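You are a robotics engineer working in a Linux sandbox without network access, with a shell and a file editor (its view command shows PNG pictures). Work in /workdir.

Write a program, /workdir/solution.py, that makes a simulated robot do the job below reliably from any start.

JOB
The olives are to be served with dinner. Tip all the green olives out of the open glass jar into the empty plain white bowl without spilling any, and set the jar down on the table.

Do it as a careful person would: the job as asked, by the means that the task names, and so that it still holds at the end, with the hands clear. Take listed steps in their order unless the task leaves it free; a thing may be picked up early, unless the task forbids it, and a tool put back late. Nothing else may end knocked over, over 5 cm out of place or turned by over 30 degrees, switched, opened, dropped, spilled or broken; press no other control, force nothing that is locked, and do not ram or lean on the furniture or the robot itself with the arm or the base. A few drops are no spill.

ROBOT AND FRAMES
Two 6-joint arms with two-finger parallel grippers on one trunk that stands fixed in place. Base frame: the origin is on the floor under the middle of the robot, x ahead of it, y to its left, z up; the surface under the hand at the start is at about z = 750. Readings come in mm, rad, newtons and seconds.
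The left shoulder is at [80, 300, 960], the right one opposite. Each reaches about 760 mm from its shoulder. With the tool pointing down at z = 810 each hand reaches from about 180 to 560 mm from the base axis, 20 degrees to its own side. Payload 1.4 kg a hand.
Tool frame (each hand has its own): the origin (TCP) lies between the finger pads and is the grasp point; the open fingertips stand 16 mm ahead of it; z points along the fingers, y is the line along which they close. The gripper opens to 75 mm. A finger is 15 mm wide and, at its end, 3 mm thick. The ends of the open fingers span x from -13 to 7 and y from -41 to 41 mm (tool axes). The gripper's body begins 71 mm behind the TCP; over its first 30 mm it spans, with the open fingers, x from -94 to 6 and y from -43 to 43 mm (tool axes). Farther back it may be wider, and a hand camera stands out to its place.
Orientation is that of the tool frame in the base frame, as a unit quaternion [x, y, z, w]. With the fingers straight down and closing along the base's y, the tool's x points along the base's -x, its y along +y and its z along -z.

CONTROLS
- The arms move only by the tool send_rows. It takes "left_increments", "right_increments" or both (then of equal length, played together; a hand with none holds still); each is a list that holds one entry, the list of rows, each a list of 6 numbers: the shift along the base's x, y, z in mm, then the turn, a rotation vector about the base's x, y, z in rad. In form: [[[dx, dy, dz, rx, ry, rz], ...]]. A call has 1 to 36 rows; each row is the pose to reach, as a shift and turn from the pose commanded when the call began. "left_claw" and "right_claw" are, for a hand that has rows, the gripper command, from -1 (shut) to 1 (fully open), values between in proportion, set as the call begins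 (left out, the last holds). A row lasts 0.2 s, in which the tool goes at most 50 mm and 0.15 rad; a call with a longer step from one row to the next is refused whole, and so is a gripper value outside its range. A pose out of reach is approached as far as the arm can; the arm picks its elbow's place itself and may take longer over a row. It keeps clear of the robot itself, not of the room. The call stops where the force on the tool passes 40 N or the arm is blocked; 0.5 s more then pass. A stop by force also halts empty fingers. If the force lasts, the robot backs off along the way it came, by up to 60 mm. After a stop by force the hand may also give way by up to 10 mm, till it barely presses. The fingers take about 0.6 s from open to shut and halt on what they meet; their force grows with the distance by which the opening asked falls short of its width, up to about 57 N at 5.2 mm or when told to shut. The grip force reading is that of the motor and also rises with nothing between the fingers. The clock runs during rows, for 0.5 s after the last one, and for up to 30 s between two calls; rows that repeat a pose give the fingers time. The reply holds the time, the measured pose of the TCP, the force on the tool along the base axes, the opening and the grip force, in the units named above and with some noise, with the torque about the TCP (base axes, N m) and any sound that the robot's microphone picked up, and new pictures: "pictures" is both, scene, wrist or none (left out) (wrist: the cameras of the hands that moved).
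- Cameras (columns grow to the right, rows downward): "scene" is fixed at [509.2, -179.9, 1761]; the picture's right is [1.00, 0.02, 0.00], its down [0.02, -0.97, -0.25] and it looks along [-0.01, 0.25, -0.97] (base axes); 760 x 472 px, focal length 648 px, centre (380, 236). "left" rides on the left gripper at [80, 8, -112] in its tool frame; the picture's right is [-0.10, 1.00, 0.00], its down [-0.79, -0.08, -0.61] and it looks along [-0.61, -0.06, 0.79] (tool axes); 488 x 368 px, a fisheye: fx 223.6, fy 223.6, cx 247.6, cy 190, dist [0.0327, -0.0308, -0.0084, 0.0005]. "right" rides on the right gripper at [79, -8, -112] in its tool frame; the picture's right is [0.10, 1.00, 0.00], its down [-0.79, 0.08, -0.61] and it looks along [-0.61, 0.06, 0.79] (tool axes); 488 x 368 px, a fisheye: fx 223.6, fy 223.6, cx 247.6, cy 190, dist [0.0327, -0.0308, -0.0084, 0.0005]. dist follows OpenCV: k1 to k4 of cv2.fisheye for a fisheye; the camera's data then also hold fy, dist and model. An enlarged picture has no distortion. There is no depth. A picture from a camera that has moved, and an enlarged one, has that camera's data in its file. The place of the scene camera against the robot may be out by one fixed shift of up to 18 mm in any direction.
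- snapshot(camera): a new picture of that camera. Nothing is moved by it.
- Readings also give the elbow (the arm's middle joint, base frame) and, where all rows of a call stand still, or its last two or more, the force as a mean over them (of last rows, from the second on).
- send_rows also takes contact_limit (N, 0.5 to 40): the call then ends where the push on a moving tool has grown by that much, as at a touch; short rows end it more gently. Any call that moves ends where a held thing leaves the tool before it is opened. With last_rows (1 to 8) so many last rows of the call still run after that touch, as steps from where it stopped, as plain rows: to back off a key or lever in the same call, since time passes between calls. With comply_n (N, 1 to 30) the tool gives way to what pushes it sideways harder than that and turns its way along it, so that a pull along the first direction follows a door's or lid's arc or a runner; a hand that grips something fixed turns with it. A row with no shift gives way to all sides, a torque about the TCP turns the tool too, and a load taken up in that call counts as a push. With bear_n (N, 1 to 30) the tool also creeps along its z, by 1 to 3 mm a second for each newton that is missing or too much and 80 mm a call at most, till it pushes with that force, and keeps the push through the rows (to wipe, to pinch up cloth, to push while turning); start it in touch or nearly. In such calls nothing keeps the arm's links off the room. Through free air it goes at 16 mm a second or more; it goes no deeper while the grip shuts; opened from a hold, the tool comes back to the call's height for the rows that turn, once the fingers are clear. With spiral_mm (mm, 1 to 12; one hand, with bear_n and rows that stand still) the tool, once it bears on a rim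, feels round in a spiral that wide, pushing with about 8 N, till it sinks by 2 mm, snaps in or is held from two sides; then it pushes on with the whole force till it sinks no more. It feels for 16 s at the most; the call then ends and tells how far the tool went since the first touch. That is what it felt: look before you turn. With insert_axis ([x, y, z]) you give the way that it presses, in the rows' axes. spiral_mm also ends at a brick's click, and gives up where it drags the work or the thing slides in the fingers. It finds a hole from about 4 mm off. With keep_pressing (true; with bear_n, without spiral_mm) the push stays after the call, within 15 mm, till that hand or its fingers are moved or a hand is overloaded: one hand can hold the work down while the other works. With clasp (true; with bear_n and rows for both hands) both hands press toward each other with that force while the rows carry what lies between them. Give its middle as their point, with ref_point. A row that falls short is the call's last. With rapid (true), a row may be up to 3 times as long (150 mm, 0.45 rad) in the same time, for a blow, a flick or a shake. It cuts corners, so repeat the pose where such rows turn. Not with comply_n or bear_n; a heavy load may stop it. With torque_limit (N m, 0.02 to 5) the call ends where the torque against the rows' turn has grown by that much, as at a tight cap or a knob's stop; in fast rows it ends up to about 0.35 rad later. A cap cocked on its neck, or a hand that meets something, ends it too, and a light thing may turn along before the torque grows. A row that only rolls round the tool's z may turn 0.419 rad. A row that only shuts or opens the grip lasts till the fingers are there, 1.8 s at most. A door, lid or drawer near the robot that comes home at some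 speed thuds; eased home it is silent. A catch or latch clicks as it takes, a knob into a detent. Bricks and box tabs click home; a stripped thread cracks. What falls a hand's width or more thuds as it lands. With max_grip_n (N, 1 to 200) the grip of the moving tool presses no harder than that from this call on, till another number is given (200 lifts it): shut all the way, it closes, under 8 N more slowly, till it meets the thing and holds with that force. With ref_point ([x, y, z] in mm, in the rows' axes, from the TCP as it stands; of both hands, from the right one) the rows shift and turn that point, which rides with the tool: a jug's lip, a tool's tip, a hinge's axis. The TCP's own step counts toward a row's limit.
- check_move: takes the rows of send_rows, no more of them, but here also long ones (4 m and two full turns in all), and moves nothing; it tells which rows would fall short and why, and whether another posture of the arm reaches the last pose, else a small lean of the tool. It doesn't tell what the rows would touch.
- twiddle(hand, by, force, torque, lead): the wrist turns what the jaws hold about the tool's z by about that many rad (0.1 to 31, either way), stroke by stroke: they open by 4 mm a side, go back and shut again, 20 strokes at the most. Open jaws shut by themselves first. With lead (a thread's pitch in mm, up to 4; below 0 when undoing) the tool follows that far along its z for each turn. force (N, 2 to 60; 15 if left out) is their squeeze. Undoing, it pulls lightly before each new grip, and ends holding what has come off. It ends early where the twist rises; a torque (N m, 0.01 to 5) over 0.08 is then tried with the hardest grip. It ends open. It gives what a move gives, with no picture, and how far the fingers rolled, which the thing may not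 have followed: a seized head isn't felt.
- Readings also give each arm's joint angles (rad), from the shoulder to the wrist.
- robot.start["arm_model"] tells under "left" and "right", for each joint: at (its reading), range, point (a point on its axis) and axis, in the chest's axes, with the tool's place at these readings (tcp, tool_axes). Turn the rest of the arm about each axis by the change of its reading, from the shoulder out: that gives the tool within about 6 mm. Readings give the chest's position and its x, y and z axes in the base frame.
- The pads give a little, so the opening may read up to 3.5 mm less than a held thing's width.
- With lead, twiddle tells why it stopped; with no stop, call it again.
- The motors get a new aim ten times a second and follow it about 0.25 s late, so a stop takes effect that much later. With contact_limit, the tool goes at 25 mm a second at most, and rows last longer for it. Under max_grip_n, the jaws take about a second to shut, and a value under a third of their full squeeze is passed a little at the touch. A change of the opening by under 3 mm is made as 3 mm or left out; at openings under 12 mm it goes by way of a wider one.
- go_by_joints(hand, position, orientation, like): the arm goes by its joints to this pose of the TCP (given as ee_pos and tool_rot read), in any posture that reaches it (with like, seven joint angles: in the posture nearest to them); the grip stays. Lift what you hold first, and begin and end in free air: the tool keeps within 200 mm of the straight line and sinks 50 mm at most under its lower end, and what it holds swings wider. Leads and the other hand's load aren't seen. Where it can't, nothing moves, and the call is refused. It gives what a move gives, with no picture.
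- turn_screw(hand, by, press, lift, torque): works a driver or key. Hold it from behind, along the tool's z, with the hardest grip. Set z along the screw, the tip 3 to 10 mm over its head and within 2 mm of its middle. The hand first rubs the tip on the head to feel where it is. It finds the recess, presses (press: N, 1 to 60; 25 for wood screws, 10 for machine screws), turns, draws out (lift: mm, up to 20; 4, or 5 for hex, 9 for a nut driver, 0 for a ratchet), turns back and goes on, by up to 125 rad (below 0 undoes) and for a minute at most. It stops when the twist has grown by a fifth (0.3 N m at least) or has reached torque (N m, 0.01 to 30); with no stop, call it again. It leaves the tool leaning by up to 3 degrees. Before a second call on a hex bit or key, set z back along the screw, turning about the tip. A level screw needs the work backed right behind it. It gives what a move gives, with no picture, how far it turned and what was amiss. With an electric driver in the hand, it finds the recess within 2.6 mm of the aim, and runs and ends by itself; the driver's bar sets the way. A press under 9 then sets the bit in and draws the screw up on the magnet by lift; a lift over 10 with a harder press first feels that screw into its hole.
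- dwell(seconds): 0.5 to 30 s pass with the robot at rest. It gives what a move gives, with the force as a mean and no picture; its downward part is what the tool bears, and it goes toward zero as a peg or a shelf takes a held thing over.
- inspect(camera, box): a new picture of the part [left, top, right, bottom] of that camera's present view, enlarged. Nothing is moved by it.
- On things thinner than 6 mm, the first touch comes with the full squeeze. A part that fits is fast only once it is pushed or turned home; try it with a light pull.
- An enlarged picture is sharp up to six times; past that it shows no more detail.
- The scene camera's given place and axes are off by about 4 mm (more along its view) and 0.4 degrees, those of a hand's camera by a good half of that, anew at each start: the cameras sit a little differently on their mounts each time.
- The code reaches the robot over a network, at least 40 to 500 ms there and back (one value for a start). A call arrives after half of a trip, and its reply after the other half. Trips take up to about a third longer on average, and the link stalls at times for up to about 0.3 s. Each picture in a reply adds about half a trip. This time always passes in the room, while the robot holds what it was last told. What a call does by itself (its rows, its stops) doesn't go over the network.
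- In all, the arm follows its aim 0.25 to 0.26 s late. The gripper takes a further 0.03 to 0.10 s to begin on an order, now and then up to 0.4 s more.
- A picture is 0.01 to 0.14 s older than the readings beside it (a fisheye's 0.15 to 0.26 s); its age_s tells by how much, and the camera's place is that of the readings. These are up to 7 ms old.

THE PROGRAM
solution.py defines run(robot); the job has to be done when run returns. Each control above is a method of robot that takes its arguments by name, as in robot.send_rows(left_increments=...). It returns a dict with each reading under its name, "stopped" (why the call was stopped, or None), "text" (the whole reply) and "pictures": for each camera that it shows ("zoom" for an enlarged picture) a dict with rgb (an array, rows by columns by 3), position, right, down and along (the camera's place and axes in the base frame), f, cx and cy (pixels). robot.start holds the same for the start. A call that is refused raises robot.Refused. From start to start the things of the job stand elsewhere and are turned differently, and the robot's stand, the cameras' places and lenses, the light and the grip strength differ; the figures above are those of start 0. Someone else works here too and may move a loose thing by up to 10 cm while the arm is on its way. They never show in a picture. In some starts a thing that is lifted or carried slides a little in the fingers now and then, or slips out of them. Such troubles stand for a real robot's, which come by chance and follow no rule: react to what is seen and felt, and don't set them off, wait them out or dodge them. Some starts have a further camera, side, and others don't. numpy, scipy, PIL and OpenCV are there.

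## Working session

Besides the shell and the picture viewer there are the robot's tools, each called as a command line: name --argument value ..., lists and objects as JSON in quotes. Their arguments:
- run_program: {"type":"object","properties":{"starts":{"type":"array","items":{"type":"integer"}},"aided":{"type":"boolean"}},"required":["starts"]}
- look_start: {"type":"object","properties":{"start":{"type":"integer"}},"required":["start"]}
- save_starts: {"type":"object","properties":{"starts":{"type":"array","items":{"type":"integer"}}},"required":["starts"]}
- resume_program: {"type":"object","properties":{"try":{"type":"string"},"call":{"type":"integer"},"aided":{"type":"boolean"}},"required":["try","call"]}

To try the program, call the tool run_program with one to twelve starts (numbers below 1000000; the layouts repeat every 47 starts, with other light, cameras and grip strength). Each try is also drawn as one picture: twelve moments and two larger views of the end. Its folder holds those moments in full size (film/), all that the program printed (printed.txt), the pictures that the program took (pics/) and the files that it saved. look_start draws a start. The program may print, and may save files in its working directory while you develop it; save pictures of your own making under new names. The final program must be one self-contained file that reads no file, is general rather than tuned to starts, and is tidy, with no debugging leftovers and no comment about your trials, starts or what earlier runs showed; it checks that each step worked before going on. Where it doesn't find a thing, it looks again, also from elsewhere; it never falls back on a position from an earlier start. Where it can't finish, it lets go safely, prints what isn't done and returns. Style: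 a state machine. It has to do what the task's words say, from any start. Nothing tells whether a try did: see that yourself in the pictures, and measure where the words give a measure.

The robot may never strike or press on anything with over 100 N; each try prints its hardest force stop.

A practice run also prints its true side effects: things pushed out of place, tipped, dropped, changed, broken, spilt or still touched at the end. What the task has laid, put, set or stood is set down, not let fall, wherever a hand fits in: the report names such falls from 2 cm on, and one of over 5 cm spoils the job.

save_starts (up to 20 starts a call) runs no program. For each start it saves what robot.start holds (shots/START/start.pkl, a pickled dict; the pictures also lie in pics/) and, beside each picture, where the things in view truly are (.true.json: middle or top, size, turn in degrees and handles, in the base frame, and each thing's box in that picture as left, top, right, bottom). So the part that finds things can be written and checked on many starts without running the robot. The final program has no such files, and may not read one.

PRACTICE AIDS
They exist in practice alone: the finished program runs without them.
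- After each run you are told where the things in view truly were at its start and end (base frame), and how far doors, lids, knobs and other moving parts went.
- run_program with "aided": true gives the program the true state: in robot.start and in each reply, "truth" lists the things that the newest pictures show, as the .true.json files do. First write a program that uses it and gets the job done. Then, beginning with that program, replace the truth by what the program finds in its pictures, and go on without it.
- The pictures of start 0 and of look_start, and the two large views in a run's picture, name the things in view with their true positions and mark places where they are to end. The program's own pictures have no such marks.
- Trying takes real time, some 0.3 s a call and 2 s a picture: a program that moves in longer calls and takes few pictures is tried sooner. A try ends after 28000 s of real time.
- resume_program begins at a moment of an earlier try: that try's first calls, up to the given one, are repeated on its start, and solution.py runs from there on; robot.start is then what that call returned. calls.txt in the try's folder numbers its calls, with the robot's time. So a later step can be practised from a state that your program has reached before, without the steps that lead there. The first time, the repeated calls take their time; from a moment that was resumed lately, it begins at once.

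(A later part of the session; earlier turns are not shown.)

```bash
cd /workdir; ls; ls src dev; wc -l src/*; cat src/10_head.py src/20_view.py src/30_find.py
```

```text
__pycache__
data.txt
dev
log.txt
pics
runs
shots
solution.py
src
start0
view
dev:
a.py
b.py
base.py
build.sh
c.py
common.py
d.py
e.py
ed.py
f.py
g.py
kin.py
lay.py
lg.sh
logw.py
ov.py
p1.py
p2.py
p3.py
p4.py
p5.py
q1.py
q2.py
q3.py
q4.py
q5.py
q6.py
servo.py
sh.py
sol.py
src_v1
src_v2
vis.py
x1.py
x10.py
x2.py
x3.py
x4.py
x5.py
x6.py
x7.py
x8.py
x9.py

src:
10_head.py
20_view.py
30_find.py
40_fit.py
50_arm.py
60_plan.py
70_job.py
   90 src/10_head.py
   87 src/20_view.py
   62 src/30_find.py
  166 src/40_fit.py
  242 src/50_arm.py
  120 src/60_plan.py
  360 src/70_job.py
 1127 total
"""Tips the olives from their jar into the white bowl and sets the jar down.

The jar is wider than the gripper, so it is held by its neck. It only runs empty when nearly upside down, which the
wrist allows if it takes the jar sideways with the camera on top. That grip has a short reach, so a jar that stands
far off is first fetched nearer with the camera below. Lengths are in mm, angles in rad, forces in N.
"""
from collections import Counter, namedtuple

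import cv2
import numpy as np
from scipy.optimize import minimize
from scipy.spatial.transform import Rotation

UP = np.array([0.0, 0.0, 1.0])
DEGREE = np.pi / 180
TABLE = 750.0
JAR_HEIGHT, JAR_RADIUS, MOUTH_RADIUS = 133.0, 42.0, 30.3
BOWL_HEIGHT, BOWL_RADIUS = 68.0, 74.5
LID_HEIGHT, LID_RADIUS = 14.0, 36.0


# ---------------------------------------------------------------- geometry

def unit(v):
    v = np.asarray(v, float)
    return v / (np.linalg.norm(v, axis=-1, keepdims=True) + 1e-12)


def turn(vector):
    return Rotation.from_rotvec(vector).as_matrix()


def turn_about(axis, angle):
    """Rotation about x, y or z (axis 0, 1 or 2)."""
    i, j = (axis + 1) % 3, (axis + 2) % 3
    R = np.eye(3)
    R[i, i] = R[j, j] = np.cos(angle)
    R[j, i] = np.sin(angle)
    R[i, j] = -R[j, i]
    return R


def turn_between(a, b):
    a, b = unit(a), unit(b)
    cross = np.cross(a, b)
    return turn(unit(cross) * np.arctan2(np.linalg.norm(cross), a @ b))


def angle_between(a, b):
    return np.arccos(np.clip(unit(a) @ unit(b), -1, 1))


def at_height(place, z):
    return np.array([place[0], place[1], z], float)


def apart(a, b):
    """Distance as seen from above."""
    return np.linalg.norm(np.asarray(a)[..., :2] - np.asarray(b)[..., :2], axis=-1)


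def spokes(count, axis=UP):
    """Unit vectors spread evenly round an axis."""
    angles = np.arange(count) * 2 * np.pi / count
    first = unit(np.cross(np.eye(3)[np.argmin(np.abs(axis))], axis))
    return np.outer(np.cos(angles), first) + np.outer(np.sin(angles), np.cross(axis, first))


def disc(radius, count):
    """Points spread evenly over a level disc."""
    k = np.arange(count) + 0.5
    return radius * np.sqrt(k / count)[:, None] * np.column_stack([np.cos(2.4 * k), np.sin(2.4 * k), 0 * k])


def lattice(*axes):
    return np.stack(np.meshgrid(*axes, indexing="ij"), -1).reshape(-1, len(axes)).astype(float)


def ramp(value, zero, one):
    return np.clip((value - zero) / (one - zero), 0, 1)


def climb(score, size, step=1.0):
    """The local maximum of score nearest to zero, and its value."""
    simplex = np.vstack([np.zeros(size), step * np.eye(size)])
    best = minimize(lambda x: -score(x), simplex[0], method="Nelder-Mead",
                    options={"initial_simplex": simplex, "xatol": 0.05, "fatol": 1e-4, "maxfev": 80 * size})
    return best.x, -best.fun


# ---------------------------------------------------------------- pictures

Sighting = namedtuple("Sighting", "quality place axis", defaults=[UP])


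def sample(image, pixels):
    flat = np.clip(pixels.reshape(-1, 2), -1e4, 1e4).astype(np.float32)
    count = len(flat)
    width = min(count, 4096)
    grid = np.pad(flat, ((0, -count % width), (0, 0))).reshape(-1, width, 2)
    values = cv2.remap(image, grid, None, cv2.INTER_LINEAR)
    return values.reshape((-1,) + image.shape[2:])[:count].reshape(pixels.shape[:-1] + image.shape[2:])


def edge_strength(gx, gy, nx, ny, knee=0.04):
    """From 0 to 1: how clearly the colours change along the normal (nx, ny) and not across it."""
    across = np.sqrt(np.mean((gx * nx + gy * ny) ** 2, axis=-1))
    along = np.sqrt(np.mean((gy * nx - gx * ny) ** 2, axis=-1))
    return np.maximum(across - 1.5 * along, 0) / (across + knee)


class View:
    """A picture with its camera."""

    def __init__(self, picture):
        self.rgb = np.asarray(picture["rgb"]).astype(np.float32)
        self.place = np.array(picture["position"], float)
        self.axes = np.array([picture["right"], picture["down"], picture["along"]], float)
        self.focal = np.array([picture["f"], picture.get("fy", picture["f"])], float)
        self.centre = np.array([picture["cx"], picture["cy"]], float) - 0.5
        self.model, self.dist = picture.get("model"), picture.get("dist")
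        self.gradients = {}

    def project(self, points):
        local = (np.asarray(points, float) - self.place) @ self.axes.T
        across, depth, k = local[..., :2], local[..., 2:], self.dist
        off = np.linalg.norm(across, axis=-1, keepdims=True) + 1e-9
        if self.model == "fisheye":
            angle = np.arctan2(off, depth)
            a2 = np.minimum(angle, 1.35) ** 2
            scale = angle * (1 + a2 * (k[0] + a2 * (k[1] + a2 * (k[2] + a2 * k[3])))) / off
        else:
            scale = 1 / np.maximum(depth, 1.0)
            if self.model == "radial":
                r2 = np.minimum((off * scale) ** 2, 1.5)
                scale = scale * (1 + r2 * (k[0] + r2 * k[1]))
        return self.centre + self.focal * across * scale

    def shows(self, pixels):
        inside = np.all((pixels >= 2) & (pixels <= np.array(self.rgb.shape[1::-1]) - 3), axis=-1)
        if self.model == "fisheye":
            inside &= np.linalg.norm(pixels - self.centre, axis=-1) < 1.05 * self.focal[0]
        return inside

    def logarithm(self, blur, floor):
        return np.log(cv2.GaussianBlur(self.rgb, (0, 0), blur) + floor)

    def gradient(self, blur):
        if blur not in self.gradients:
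            image = self.logarithm(blur, 25)
            self.gradients[blur] = [cv2.Sobel(image, cv2.CV_32F, *order) * blur / 8 for order in ((1, 0), (0, 1))]
        return self.gradients[blur]

    def edges(self, points, tangents, blur, knee=0.04):
        """How clearly an edge runs through each point along its tangent."""
        pixels = self.project(points)
        way = unit(self.project(points + 0.1 * tangents) - pixels)
        gx, gy = (sample(g, pixels) for g in self.gradient(blur))
        return edge_strength(gx, gy, -way[..., 1:], way[..., :1], knee) * self.shows(pixels)

    def colours(self):
        """Maps of olive green, lid green and plain white, with the tablecloth taken as white."""
        image = self.logarithm(1.0, 8)
        pixels = self.project(lattice(np.arange(420, 780, 8), np.arange(-300, 300, 8), [TABLE]))
        cloth = sample(image, pixels)[self.shows(pixels)]
        if len(cloth) < 100:
            cloth = image.reshape(-1, 3)
        cloth = cloth[cloth[:, 1] >= np.percentile(cloth[:, 1], 85) - 0.7]
        image = image - np.median(cloth - cloth[:, 1:2], axis=0) - np.median(cloth[:, 1])
        light = image[..., 1]
        over_red, over_blue = light - image[..., 0], light - image[..., 2]
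        return {"olive": ramp(over_red, -0.02, 0.02) * ramp(over_red, 0.2, 0.12)
                * ramp(over_blue - over_red, -0.02, 0.1) * ramp(light, -0.05, -0.35),
                "green": ramp(over_red, 0.3, 0.5) * ramp(over_blue, 0.3, 0.5),
                "plain": ramp(np.hypot(over_red - 0.02, over_blue), 0.16, 0.07) * ramp(light, -1.2, -0.8)}


# ---------------------------------------------------------------- finding things on the table

TABLE_PLACES = lattice(np.arange(320, 900, 8), np.arange(-420, 421, 8), [TABLE])


def places_near(place, reach):
    return TABLE_PLACES[apart(TABLE_PLACES, place) < reach]


def better(*sightings):
    return max(sightings, key=lambda sighting: sighting.quality)


def share(view, image, points):
    """Mean of a map over each set of points; those outside the picture count as a little."""
    pixels = view.project(points)
    return np.where(view.shows(pixels), sample(image, pixels), 0.25).mean(axis=-1)


def best_place(score, places):
    """Tries the places, then more finely round the best of them."""
    best = places[np.argsort(-score(places[:, None]))[:12]]
    places = (best[:, None] + lattice(np.arange(-6, 7, 2), np.arange(-6, 7, 2), [0])).reshape(-1, 3)
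    values = score(places[:, None])
    return Sighting(values.max(), places[np.argmax(values)])


def find_jar(view, colours, places=TABLE_PLACES):
    angles = np.linspace(-1.7, 1.7, 15)[:, None]

    def score(feet):
        away = unit((feet - view.place) * [1, 1, 0])
        behind = np.cos(angles) * away + np.sin(angles) * np.cross(UP, away)
        return (share(view, colours["olive"], feet + disc(36, 40) + 98 * UP)
                - share(view, colours["olive"], feet + 48 * behind + 105 * UP))
    return best_place(score, places)


def find_heap(view, colours, places):
    return best_place(lambda feet: share(view, colours["olive"], feet + disc(35, 40) + 30 * UP), places)


def find_lid(view, colours, places=TABLE_PLACES):
    def score(feet):
        return (share(view, colours["green"], feet + disc(LID_RADIUS, 30) + LID_HEIGHT * UP)
                - share(view, colours["green"], feet + 52 * spokes(12) + LID_HEIGHT * UP))
    return best_place(score, places)


def find_bowl(view, colours, places=TABLE_PLACES):
    plain = cv2.erode(colours["plain"], np.ones((5, 5)))
    outward = spokes(48)

    def plainness(feet):
        return share(view, plain, feet + disc(64, 60) + BOWL_HEIGHT * UP)

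    def score(feet):
        rim = view.edges(feet + BOWL_RADIUS * outward + BOWL_HEIGHT * UP, np.cross(UP, outward), 1.5, knee=0.01)
        return plainness(feet) ** 2 * ramp(rim.mean(axis=-1), 0.0, 0.75)
    return best_place(score, places[np.argsort(-plainness(places[:, None]))[:800]])
```

```bash
cd /workdir; cat src/40_fit.py src/50_arm.py
```

```text
# ---------------------------------------------------------------- close looks with a hand's camera

# From (height, radius) to (height, radius), with the number of points and their weight.
JAR_FLANKS = (((10, 41.6), (94, 41.6), 28, 1.0), ((100, 40.3), (111, 33.6), 6, 1.5),
              ((119, 31.9), (131, 32.2), 5, 1.0), ((60, 45.5), (94, 45.5), 8, -0.7),
              ((118, 37.5), (131, 36.5), 4, -1.0))
# Edges of an open finger, in the tool's axes.
FINGER_EDGES = (((2, 37.4, 16), (-4, 37.4, 16)), ((-7, 37.5, 14), (-16, 37.5, 5)),
                ((6.5, 40.6, 12), (6.5, 43.4, -5)), ((5.7, 38.6, 16), (5.7, 40.2, 16)))


def rim_darkness(view, grey, mouths, axis):
    """From -1 to 1: how clearly the rim shows as a dark band, for each of the mouths."""
    outward = spokes(64, axis)
    points = mouths[..., None, :] + MOUTH_RADIUS * outward - 1.2 * axis
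    pixels = view.project(points)
    way = unit(np.roll(pixels, 1, axis=-2) - np.roll(pixels, -1, axis=-2))
    millimetre = view.focal[0] / np.linalg.norm(points - view.place, axis=-1, keepdims=True)
    aside = 2.4 * millimetre * way[..., ::-1] * [1, -1]
    band = sample(grey, pixels)
    steps = [np.tanh((sample(grey, pixels + sign * aside) - band) / 0.2) for sign in (1, -1)]
    return np.mean((0.25 * (steps[0] + steps[1]) + 0.5 * np.minimum(*steps)) * view.shows(pixels), axis=-1)


def rim_image(view, mouth):
    millimetre = view.focal[0] / np.linalg.norm(mouth - view.place)
    return view.logarithm(max(0.6 * millimetre, 0.8), 10)[..., 1].copy()


def fit_slide(view, jar):
    """Finds the rim of a jar that may have slid along its axis."""
    frame = np.array([-jar.axis, unit(np.cross(jar.axis, jar.place - view.place))])
    mouths = jar.place + lattice(np.arange(-4, 12, 0.25), np.arange(-5, 5.1, 0.5)) @ frame
    values = rim_darkness(view, rim_image(view, jar.place), mouths, jar.axis)
    return Sighting(values.max(), mouths[np.argmax(values)], jar.axis)


def fit_mouth(view, mouth, axes, reach, depth):
    """Finds the jar's rim near one of the axes, within reach across the line of sight and depth along it."""
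    look = unit(mouth - view.place)
    side = unit(np.cross(axes[0], look))
    frame = np.array([3 * look, side, np.cross(look, side)])
    grey = rim_image(view, mouth)
    across = np.arange(-reach, reach + 0.1, 1.0)
    mouths = mouth + lattice(np.arange(-depth, depth + 0.1, 4.0) / 3, across, across) @ frame

    def score(places, axis):
        return rim_darkness(view, grey, places, axis) - 0.03 * ((places - mouth) @ look / depth) ** 2
    found = []
    for k in np.argsort([-score(mouths, axis) for axis in axes], axis=None)[:8]:
        start, axis = mouths[k % len(mouths)], axes[k // len(mouths)]

        def pose(x):
            return start + x[:3] @ frame, unit(axis + 0.03 * (x[3] * side + x[4] * np.cross(side, axis)))
        x, quality = climb(lambda x: score(*pose(x)) - 0.002 * x[3:] @ x[3:], 5, 0.6)
        found.append(Sighting(quality, *pose(x)))
    return better(*found)


def jar_outline(mouth, axis, eye):
    """Points, tangents and weights of the jar's outline from the side. Edges just outside it count against it."""
    foot = mouth - JAR_HEIGHT * axis
    level = (eye - foot) @ axis
    toward = eye - foot - level * axis
    distance = np.linalg.norm(toward)
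    toward = toward / distance
    side = np.cross(axis, toward)

    def curve(height, radius, angle):
        height, radius, angle = (v[:, None] for v in np.broadcast_arrays(height, radius, angle))
        return foot + height * axis + radius * (np.cos(angle) * toward + np.sin(angle) * side)

    curves = []
    for (h0, r0), (h1, r1), count, weight in JAR_FLANKS:
        height, radius = np.linspace(h0, h1, count), np.linspace(r0, r1, count)
        angle = np.arccos(np.clip((radius + (r0 - r1) / (h1 - h0) * (height - level)) / distance, -0.95, 0.95))
        curves += [(curve(height, radius, sign * angle), weight) for sign in (1, -1)]
    near = np.linspace(-1.2, 1.2, 20)
    top = near if level < JAR_HEIGHT else near + np.pi
    curves += [(curve(132.5, 31.3, top), 1.0), (curve(137.0, 32.5, top), -1.0),
               (curve(115.5, 34.0, near), 0.7), (curve(2.0, 40.5, near), 0.4)]
    return (np.vstack([points for points, _ in curves]),
            np.vstack([unit(np.gradient(points, axis=0)) for points, _ in curves]),
            np.concatenate([np.full(len(points), weight) for points, weight in curves]))


def sweep(view, outlines, reach):
    """For each outline its best score and the shift in the picture, of up to reach pixels, that gives it."""
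    gx, gy = (g[::2, ::2] for g in view.gradient(2.0))
    n = int(reach / 2)
    maps = [np.pad(edge_strength(gx, gy, -np.sin(a), np.cos(a)).astype(np.float32), 2 * n + 1)
            for a in np.arange(16) * np.pi / 16]
    found = []
    for points, tangents, weights in outlines:
        pixels = view.project(points)
        way = view.project(points + 0.1 * tangents) - pixels
        slants = np.round(np.arctan2(way[:, 1], way[:, 0]) * 16 / np.pi).astype(int) % 16
        total = np.zeros((2 * n + 1, 2 * n + 1), np.float32)
        for (u, v), slant, weight in zip(np.round(pixels / 2).astype(int), slants, weights):
            if -n <= u < gx.shape[1] + n and -n <= v < gx.shape[0] + n:
                total += weight * maps[slant][v + n + 1:v + 3 * n + 2, u + n + 1:u + 3 * n + 2]
        v, u = np.unravel_index(np.argmax(total), total.shape)
        found.append((total[v, u], 2.0 * np.array([u - n, v - n])))
    return found


def fit_jar(view, mouth, reach, depth):
    """Finds the upright jar's mouth from the side, within reach across the line of sight and depth along it."""
    eye = view.place
    look = unit(mouth - eye)
    side = unit(np.cross(UP, look))
    frame = np.array([2.5 * look, side, np.cross(look, side)])
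    guesses = [(mouth + farther * look, turn(roll * look + nod * side) @ UP) for farther, roll, nod in
               lattice(np.arange(-depth, depth + 0.1, 3.5), np.linspace(-0.07, 0.07, 5), [-0.1, -0.04, 0.02])]
    swept = sweep(view, [jar_outline(*guess, eye) for guess in guesses],
                  reach * view.focal[0] / np.linalg.norm(mouth - eye))
    found = []
    for k in np.argsort([-score for score, _ in swept])[:4]:
        place, axis = guesses[k]
        middle = place - 45 * axis
        ray = np.append((view.project(middle) + swept[k][1] - view.centre) / view.focal, 1) @ view.axes
        R = turn_between(middle - eye, ray)
        place, axis = eye + R @ (place - eye), R @ axis
        for blur in (2.5, 1.3):
            def pose(x):
                return place + x[:3] @ frame, unit(axis + 0.012 * x[3] * side + 0.03 * x[4] * np.cross(side, axis))

            def score(x):
                points, tangents, weights = jar_outline(*pose(x), eye)
                return view.edges(points, tangents, blur) @ weights / weights[weights > 0].sum()
            x, quality = climb(score, 5, blur / 2)
            place, axis = pose(x)
        found.append(Sighting(quality, place, axis))
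    return better(*found)


def fit_bowl(view, near, reach):
    """Finds the middle of the bowl's rim, whose height as the hand sees it is not known beforehand."""
    across = np.arange(-reach, reach + 0.1, 5.0)
    places = at_height(near, TABLE) + lattice(across, across, np.arange(-10, 36, 5.0))
    plain = cv2.erode(view.colours()["plain"], np.ones((5, 5)))
    outward = spokes(64)

    def score(feet, blur):
        rim = view.edges(feet + BOWL_RADIUS * outward + BOWL_HEIGHT * UP, np.cross(UP, outward), blur, knee=0.01)
        return rim.mean(axis=-1) * share(view, plain, feet + disc(68, 60) + BOWL_HEIGHT * UP)
    found = []
    for start in places[np.argsort(-score(places[:, None], 2.5))[:6]]:
        x, quality = climb(lambda x: score(start + x, 1.3), 3, 2.0)
        found.append(Sighting(quality, start + x + BOWL_HEIGHT * UP))
    return better(*found)


def fit_fingers(view, position, axes):
    """By how much, in the tool's axes, the open fingers seem shifted: the error of the camera's mount."""
    curves = [np.linspace(a, b, 6) * [1, sign, 1] for a, b in FINGER_EDGES for sign in (1, -1)]
    points = np.vstack(curves) @ axes.T + position
    tangents = np.vstack([unit(np.gradient(curve, axis=0)) for curve in curves]) @ axes.T
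    look = unit(points.mean(axis=0) - view.place)
    frame = np.array([2.5 * look, axes[:, 1], np.cross(look, axes[:, 1])])
    shifts = lattice(np.arange(-2, 2.1), np.arange(-6, 6.1, 0.5), np.arange(-6, 6.1, 0.5)) @ frame
    shift = shifts[np.argmax(view.edges(points + shifts[:, None], tangents, 1.5).mean(axis=1))]
    x, quality = climb(lambda x: view.edges(points + shift + x @ frame, tangents, 1.5).mean(), 3, 0.4)
    return Sighting(quality, (shift + x @ frame) @ axes)


# ---------------------------------------------------------------- the arm

# For each joint the axis it turns about and the link that follows it.
LINKS = ((2, (20, 0, 0)), (1, (0, 0, 264)), (1, (245, 0, 60)), (1, (74, 0, 0)), (2, (0, 0, 0)), (0, (166.3, 0, -44)))
TOOL_AXES = np.array([[0.0, 0, 1], [0, 1, 0], [-1, 0, 0]])
UPPER_ARM, FOREARM, STRETCH = 264.0, np.hypot(245, 60), 505.0
WRIST_LIMITS = np.array([1.525, 1.525, 1.91])
STIFFNESS = 1000 * np.array([80, 80, 80, 12.5, 10, 10])
PLAY = np.array([4.5, 12, 8, 9, 7, 7]) / 1000
# A posture gives the arm's heading, the reach of its wrist, the height of the TCP and the wrist's three angles.
HEADING, REACH, HEIGHT, NOD, SWING, ROLL = range(6)


def chain(start, links, angles):
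    """The tool's place and axes, and the place and axis of each joint."""
    place, R, places, hinges = np.array(start, float), np.eye(3), [], []
    for (axis, link), angle in zip(links, angles):
        places.append(place)
        hinges.append(R[:, axis])
        R = R @ turn_about(axis, angle)
        place = place + R @ link
    return place, R @ TOOL_AXES, np.array(places), np.array(hinges)


def wrist_pose(wrist):
    return chain((0, 0, 0), LINKS[3:], wrist)[:2]


def changed(posture, index, value):
    posture = np.array(posture, float)
    posture[index] = value
    return posture


def raised(posture, by):
    return changed(posture, HEIGHT, posture[HEIGHT] + by)


class Arm:
    def __init__(self, base):
        self.base = np.array(base, float)

    def frames(self, joints):
        return chain(self.base, LINKS, joints)

    def pose(self, posture):
        return self.frames(self.joints(posture))[:2]

    def wrist_height(self, posture):
        return posture[HEIGHT] - wrist_pose(posture[NOD:])[0][2] - self.base[2]

    def longest_reach(self, posture):
        return 20 + np.sqrt(max(STRETCH ** 2 - self.wrist_height(posture) ** 2, 0))

    def within(self, posture, shortest=0, longest=np.inf):
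        """The posture, drawn in to what the arm can reach."""
        return changed(posture, REACH, min(max(posture[REACH], shortest), longest, self.longest_reach(posture)))

    def joints(self, posture):
        out, up = posture[REACH] - 20, self.wrist_height(posture)
        bend = np.arccos(np.clip((out ** 2 + up ** 2 - UPPER_ARM ** 2 - FOREARM ** 2)
                                 / (2 * UPPER_ARM * FOREARM), -0.9, 0.96))
        shoulder = np.arctan2(out, up) - np.arctan2(FOREARM * np.sin(bend), UPPER_ARM + FOREARM * np.cos(bend))
        elbow = bend - np.arctan2(245, 60)
        return np.array([posture[HEADING], shoulder, elbow, posture[NOD] - shoulder - elbow, *posture[SWING:]])

    def posture(self, joints):
        place, _, places, _ = self.frames(joints)
        return np.array([joints[0], apart(places[3], self.base), place[2], np.sum(joints[1:4]), *joints[4:]])

    def placing(self, point, target, wrist):
        """The posture with these wrist angles that brings a point, given in the tool's axes, to the target."""
        place, axes = wrist_pose(wrist)
        ahead, aside, up = place + axes @ point
        x, y = target[:2] - self.base[:2]
        lead = np.arcsin(np.clip(aside / np.hypot(x, y), -1, 1))
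        return np.array([np.arctan2(y, x) - lead, np.hypot(x, y) * np.cos(lead) - ahead,
                         target[2] - up + place[2], *wrist])

    def sag(self, joints, point):
        """How far each joint gives under one newton that hangs at a point in the tool's axes."""
        place, axes, places, hinges = self.frames(joints)
        return np.cross(hinges, place + axes @ point - places)[:, 2] / STIFFNESS

    def reaches(self, posture, spare=0.0):
        return (200 < posture[REACH] <= self.longest_reach(posture) - spare
                and abs(self.joints(posture)[3]) <= WRIST_LIMITS[0] - 0.08)


class Halted(Exception):
    """A move ended early, or the jar left the fingers."""


class Hand:
    """Moves one arm, aiming ahead by what its soft joints lose to the load and to friction."""

    def __init__(self, robot, side):
        self.robot, self.side, self.reply = robot, side, robot.start
        shoulder = at_height(robot.start["arm_model"][side]["point"][0], 0)
        self.arm = Arm(robot.start["chest position"] + shoulder)
        self.outward = np.sign(shoulder[1])
        self.rest = np.array([self.outward * 35 * DEGREE, 380, TABLE + 260, 90 * DEGREE, 0, 0])
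        self.aim = self.joints()
        self.start_pose, self.start_view = self.pose(), View(robot.start["pictures"][side])
        self.camera_error = np.zeros(3)
        self.load, self.load_point = 0.0, np.zeros(3)

    def pose(self):
        return (np.array(self.reply[self.side + "_ee_pos"], float),
                Rotation.from_quat(self.reply[self.side + "_tool_rot"]).as_matrix())

    def joints(self):
        q, sign = self.reply[self.side + "_joint angles"], self.outward
        return np.array([-sign * q[0], q[1], q[3] - np.pi / 2, q[4], sign * (q[5] - np.pi / 2), -sign * q[6]])

    def posture(self):
        return self.arm.posture(self.joints())

    def gap(self):
        return self.reply[self.side + "_finger_gap"]

    def holds(self):
        return 57 < self.gap() < 70 and self.reply[self.side + "_gripper_force"] > 10

    def in_tool(self, sighting):
        place, axes = self.pose()
        return Sighting(sighting.quality, (sighting.place - place) @ axes, sighting.axis @ axes)

    def in_base(self, sighting):
        place, axes = self.pose()
        return Sighting(sighting.quality, place + axes @ sighting.place, axes @ sighting.axis)

    def look(self, centre=None, radius=0.0):
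        """A picture from the hand's camera, enlarged to a ball round the centre if one is given."""
        place, axes = self.pose()
        if centre is None:
            view = View(self.robot.snapshot(camera=self.side)["pictures"][self.side])
        else:
            centre = self.start_pose[0] + self.start_pose[1] @ ((centre - place) @ axes)
            pixels = self.start_view.project(centre + radius * spokes(16, unit(centre - self.start_view.place)))
            size, middle = np.array(self.start_view.rgb.shape[1::-1]), self.start_view.centre
            pixels = np.clip(pixels, middle - 0.97 * self.start_view.focal, middle + 0.97 * self.start_view.focal)
            low = np.clip(pixels.min(axis=0), 0, size - 60)
            box = np.r_[low, np.clip(pixels.max(axis=0), low + 60, size)].astype(int).tolist()
            view = View(self.robot.inspect(camera=self.side, box=box)["pictures"]["zoom"])
        view.place = view.place - axes @ self.camera_error
        return view

    def row(self, first, second):
        (place, axes), (to_place, to_axes) = self.arm.frames(first)[:2], self.arm.frames(second)[:2]
        return np.r_[to_place - place, Rotation.from_matrix(to_axes @ axes.T).as_rotvec()]

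    def send(self, aims, claw=None, rapid=False):
        """Plays joint aims as rows, splitting steps and calls that are too long."""
        steps = [self.aim]
        for aim in aims:
            aim = np.r_[aim[:3], np.clip(aim[3:], -WRIST_LIMITS, WRIST_LIMITS)]
            row = self.row(steps[-1], aim) / (3 if rapid else 1)
            count = int(max(np.linalg.norm(row[:3]) / 48, np.linalg.norm(row[3:]) / 0.144)) + 1
            steps.extend(np.linspace(steps[-1], aim, count + 1)[1:])
        orders = {} if claw is None else {self.side + "_claw": claw}
        for first in range(1, len(steps), 36):
            part = steps[first:first + 36]
            orders[self.side + "_increments"] = [[self.row(self.aim, aim).tolist() for aim in part]]
            self.reply = self.robot.send_rows(rapid=rapid, **orders)
            self.aim = part[-1]
            if self.reply["stopped"]:
                self.load *= self.holds()
                self.aim = self.joints() + self.load * self.arm.sag(self.joints(), self.load_point)
                raise Halted(self.reply["stopped"])

    def path(self, postures, speed, spin):
        """Joint angles for each row through the postures, easing in and out. The spin may differ by posture."""
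        corners = [self.posture(), *postures]
        fine = np.vstack([corners[:1]] + [np.linspace(a, b, 9)[1:] for a, b in zip(corners, corners[1:])])
        places, axes = zip(*(self.arm.pose(posture) for posture in fine))
        turns, spin = Rotation.from_matrix(np.array(axes)), np.repeat(np.broadcast_to(spin, len(postures)), 8)
        rows = np.r_[0, np.cumsum(1e-6 + np.maximum(np.linalg.norm(np.diff(places, axis=0), axis=1) / speed,
                                                    (turns[1:] * turns[:-1].inv()).magnitude() / spin))]
        k = np.arange(1, int(rows[-1]) + 4)
        done = np.cumsum(np.minimum(3, np.minimum(k, k[::-1])))
        postures = np.column_stack([np.interp(rows[-1] * done / done[-1], rows, column) for column in fine.T])
        return [self.arm.joints(posture) for posture in postures]

    def move(self, *postures, speed=30.0, spin=0.11, load=None, insist=False):
        """Goes through the postures, after gently taking up or giving off a load if one is named."""
        arm, joints = self.arm, self.joints()
        sag = arm.sag(joints, self.load_point)
        slack = self.aim - joints - self.load * sag
        slack = np.clip(slack, -PLAY * (2.5 if insist else 1), PLAY * (2.5 if insist else 1))
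        low, high = np.minimum(slack, -PLAY), np.maximum(slack, PLAY)
        load = self.load if load is None else load
        aims = [joints + slack + sag * part for part in np.linspace(self.load, load, int(abs(load - self.load)))]
        for after in self.path(postures, speed, spin):
            slack = np.clip(slack + PLAY * (after - joints) / 0.0015, low, high)
            joints, sag = after, arm.sag(after, self.load_point)
            aims.append(joints + slack + load * sag)
        # At rest friction may carry a part of the load, which keeps the tool near its command.
        resting = joints + load * sag - 0.5 * PLAY * np.tanh(sag * STIFFNESS / 30) if load else aims[-1]
        self.load = load
        self.send(aims + [aims[-1], resting], rapid=bool(np.max(spin) > 0.15))
        if load:
            if not self.holds():
                self.load = 0.0
                raise Halted("the jar left the fingers")
            sinking = STIFFNESS * arm.sag(joints, np.zeros(3)) @ sag
            self.load = np.clip(load + (postures[-1][HEIGHT] - self.pose()[0][2]) / sinking, 1.0, 10.0)

    def settle(self, posture, tolerance, tries=3, speed=10.0):
        """Goes to a posture and corrects till the readings agree; tells by how much they still miss it."""
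        for attempt in range(tries):
            self.move(posture, speed=speed, insist=attempt > 0)
            miss = np.abs(self.arm.pose(posture)[0] - self.pose()[0]).max()
            if miss < tolerance:
                break
        return miss

    def nudge(self, shift):
        """Shifts the tool a little without the shoulder and the elbow, which stick and then jump."""
        joints = self.joints()
        place, _, places, hinges = self.arm.frames(joints)
        levers = np.cross(hinges, place - places).T * [1, 0, 0, 1, 1, 0]
        change = levers.T @ np.linalg.solve(levers @ levers.T + 40 ** 2 * np.eye(3), shift)
        self.move(self.arm.posture(joints + change), insist=True)

    def fingers(self, claw):
        self.send([self.aim] * 5, claw)

    def aloft(self, posture, height=260):
        return self.arm.within(changed(posture, HEIGHT, TABLE + height))

    def park(self):
        if np.linalg.norm(self.arm.pose(self.rest)[0] - self.pose()[0]) > 25:
            self.move(self.aloft(self.posture()), self.rest)

    def regain_command(self):
        """At first and after a halt the commanded pose is only known roughly; an absolute move fixes it."""
        place, axes = self.arm.frames(self.aim)[:2]
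        self.reply = self.robot.go_by_joints(hand=self.side, position=place.tolist(),
                                             orientation=Rotation.from_matrix(axes).as_quat().tolist())
```

```bash
cd /workdir; cat src/60_plan.py
```

```text
# ---------------------------------------------------------------- grips, pouring postures and free spots

JAR_WEIGHT, JAR_CENTRE, THROW, SEATED_GAP = 6.5, 68.0, 30.0, 63.5
POUR_START, RESTING_TILT, EMPTY_TILT, POUR_END = DEGREE * np.array([102, 115, 145, 162])
CAMERA_CORNERS = np.array([(105, 25, -123), (105, -25, -123)], float)
# The sweep from the table to the bowl: shares of the turn and of the way, the mouth's height over the rim, the spin.
SWEEP = ((0.15, 0.0, 115, 0.36), (0.35, 0.1, 145, 0.36), (0.55, 0.42, 138, 0.36), (0.75, 0.78, 110, 0.36),
         (0.9, 0.96, 90, 0.28))

# The wrist's swing and its first and last nod in degrees. The straighter the wrist, the more the jar drags it down.
Style = namedtuple("Style", "swing nods penalty")
POURING_STYLES = (Style(-78, (0, -5), 0), Style(-80, (20, 10), 1), Style(-83, (40, 30), 3), Style(-68, (0, -10), 2),
                  Style(-58, (0, -10), 7), Style(-48, (0, -8), 13), Style(-35, (0, -6), 20), Style(-15, (0, -5), 27),
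                  Style(15, (0, -5), 34))
OUT_OF_REACH = 80
# The wrist's angles, which of them may adapt to the jar's lean, how the jar lies in the tool's axes and how exactly.
Grip = namedtuple("Grip", "wrist free jar tolerance")


def make_grip(wrist, free, point, below_mouth, tolerance):
    wrist = DEGREE * np.array(wrist, float)
    axis = unit(UP @ wrist_pose(wrist)[1] * [1, 0, 1])
    return Grip(wrist, np.array(free), Sighting(1.0, point + below_mouth * axis, axis), np.array(tolerance))


POURING_GRIP = make_grip((84, -75, -96), (0, 1, 1), (-10.5, 0, 10.5), 12.0, (1.5, 2.5, 2.2))
FETCHING_GRIPS = [make_grip((pitch, 0, 0), (1, 0, 1), (7, 0, -5), 18.0, (2, 3, 5)) for pitch in (30, 25, 20, 15, 10)]


def holding(arm, grip, held, jar):
    """The posture in which the jar, lying in the tool's axes as held, has the given mouth and axis."""
    posture = arm.placing(held.place, jar.place, grip.wrist)
    for _ in range(3):
        _, axes, _, hinges = arm.frames(arm.joints(posture))
        axis = axes @ held.axis
        change = np.linalg.lstsq(np.cross(hinges[3:], axis).T * grip.free, jar.axis - axis, rcond=1e-3)[0]
        posture = arm.placing(held.place, jar.place, np.clip(posture[NOD:] + change, 0.1 - WRIST_LIMITS, np.inf))
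    return posture


def can_grip(arm, grip, foot, spare):
    posture = arm.placing(grip.jar.place, at_height(foot, TABLE + JAR_HEIGHT + 5), grip.wrist)
    return arm.reaches(posture, spare) and arm.reaches(raised(posture, 30))


def pouring(arm, held, rim, style, tilt):
    """The posture that tilts the jar over the bowl, whose axis is given relative to the arm's heading.

    The tool rolls while level, so that the jar's weight cannot pivot it between the pads.
    """
    nod, swing = DEGREE * np.interp(tilt / DEGREE, (100, 150), style.nods), DEGREE * style.swing
    rolls = np.linspace(-106, 46, 39) * DEGREE
    tilts = np.array([angle_between(wrist_pose((nod, swing, roll))[1] @ held.axis, rim.axis) for roll in rolls])
    rising = slice(np.argmin(tilts), np.argmax(tilts) + 1)
    wrist = nod, swing, np.interp(tilt, tilts[rising], rolls[rising])
    up = rim.axis @ wrist_pose(wrist)[1]
    flow = unit(held.axis - held.axis @ up * up)
    lead = min(-MOUTH_RADIUS * np.cos(tilt) - THROW * np.sin(tilt), 4)
    height = np.interp(tilt / DEGREE, (90, 110, 135), (80, 70, 58))
    posture = arm.placing(held.place - lead * flow, rim.place + height * UP, wrist)
    camera_clear = rim.place[2] - BOWL_HEIGHT + 16 - np.min(CAMERA_CORNERS @ up)
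    return changed(posture, HEIGHT, max(posture[HEIGHT], camera_clear))


def choose_style(arm, bowl):
    """The best style for pouring into this bowl, with a penalty that grows where the arm falls short."""
    rim = Sighting(1.0, bowl + BOWL_HEIGHT * UP)

    def rated(style):
        postures = [pouring(arm, POURING_GRIP.jar, rim, style, tilt) for tilt in (POUR_START, POUR_END)]
        if not all(arm.reaches(arm.within(posture, longest=posture[REACH] - 20)) for posture in postures):
            return style._replace(penalty=np.inf)
        short = max(posture[REACH] - arm.longest_reach(posture) for posture in postures)
        return style._replace(penalty=style.penalty + max(short + 10, 0))
    return min(map(rated, POURING_STYLES), key=lambda style: style.penalty)


def sweep_between(arm, held, rim, upright, tilted):
    """Postures that lift and tilt the jar at once, so that its mouth is over the bowl by the time it is level."""
    first, last = (place + axes @ held.place for place, axes in map(arm.pose, (upright, tilted)))
    return [arm.within(arm.placing(held.place, at_height(first + moved * (last - first), rim.place[2] + height),
                                   upright[NOD:] + (tilted - upright)[NOD:] * turned ** np.array([1, 4, 1])))
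            for turned, moved, height, _ in SWEEP]


def distance_to_line(point, starts, ends):
    way = (ends - starts)[..., :2]
    along = np.sum((point - starts)[..., :2] * way, axis=-1) / (np.sum(way ** 2, axis=-1) + 1e-9)
    return apart(point, starts[..., :2] + np.clip(along, 0, 1)[..., None] * way)


def room_for_hand(arm, grip, feet, bowl):
    """How far the bowl is from the hand when this holds a jar that stands at each of the feet."""
    outward = unit((feet - arm.base) * [1, 1, 0])
    back = np.cross(UP, outward) - 0.35 * outward if grip is POURING_GRIP else -outward
    return distance_to_line(bowl, feet + 70 * back, feet + 200 * back) - BOWL_RADIUS - 58


def free_spot(arm, jar, bowl, lid):
    """A spot near the jar with room all round, where this arm can take it with the pouring grip."""
    spots = TABLE_PLACES[(TABLE_PLACES[:, 0] >= 445) & (np.abs(TABLE_PLACES[:, 1]) <= 320)]
    spots = spots[np.abs(apart(spots, arm.base) - 480) <= 55]
    room = np.minimum(apart(spots, bowl) - BOWL_RADIUS - JAR_RADIUS, room_for_hand(arm, POURING_GRIP, spots, bowl))
    if lid is not None:
        room = np.minimum(room, distance_to_line(lid, 0.4 * jar + 0.6 * spots, spots) - LID_RADIUS - JAR_RADIUS)
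    cost = 8 * np.maximum(60 - room, 0) + apart(spots, jar) + np.abs(apart(spots, arm.base) - 495)
    return spots[np.argmin(cost)]


def way_along_table(start, end, bowl, lid):
    """Places that lead the upright jar round the bowl, and how high it must be held on the way."""
    places = np.linspace(start, end, 6)
    near = np.maximum(BOWL_RADIUS + JAR_RADIUS + 40 - apart(places[1:-1], bowl), 0)
    places[1:-1] += near[:, None] * unit(places[1:-1] - bowl)

    def passes(thing, radius):
        return thing is not None and distance_to_line(thing, places[:-1], places[1:]).min() < radius + JAR_RADIUS + 20
    return places[1:], 22 + max(LID_HEIGHT * passes(lid, LID_RADIUS), BOWL_HEIGHT * passes(bowl, BOWL_RADIUS))
```

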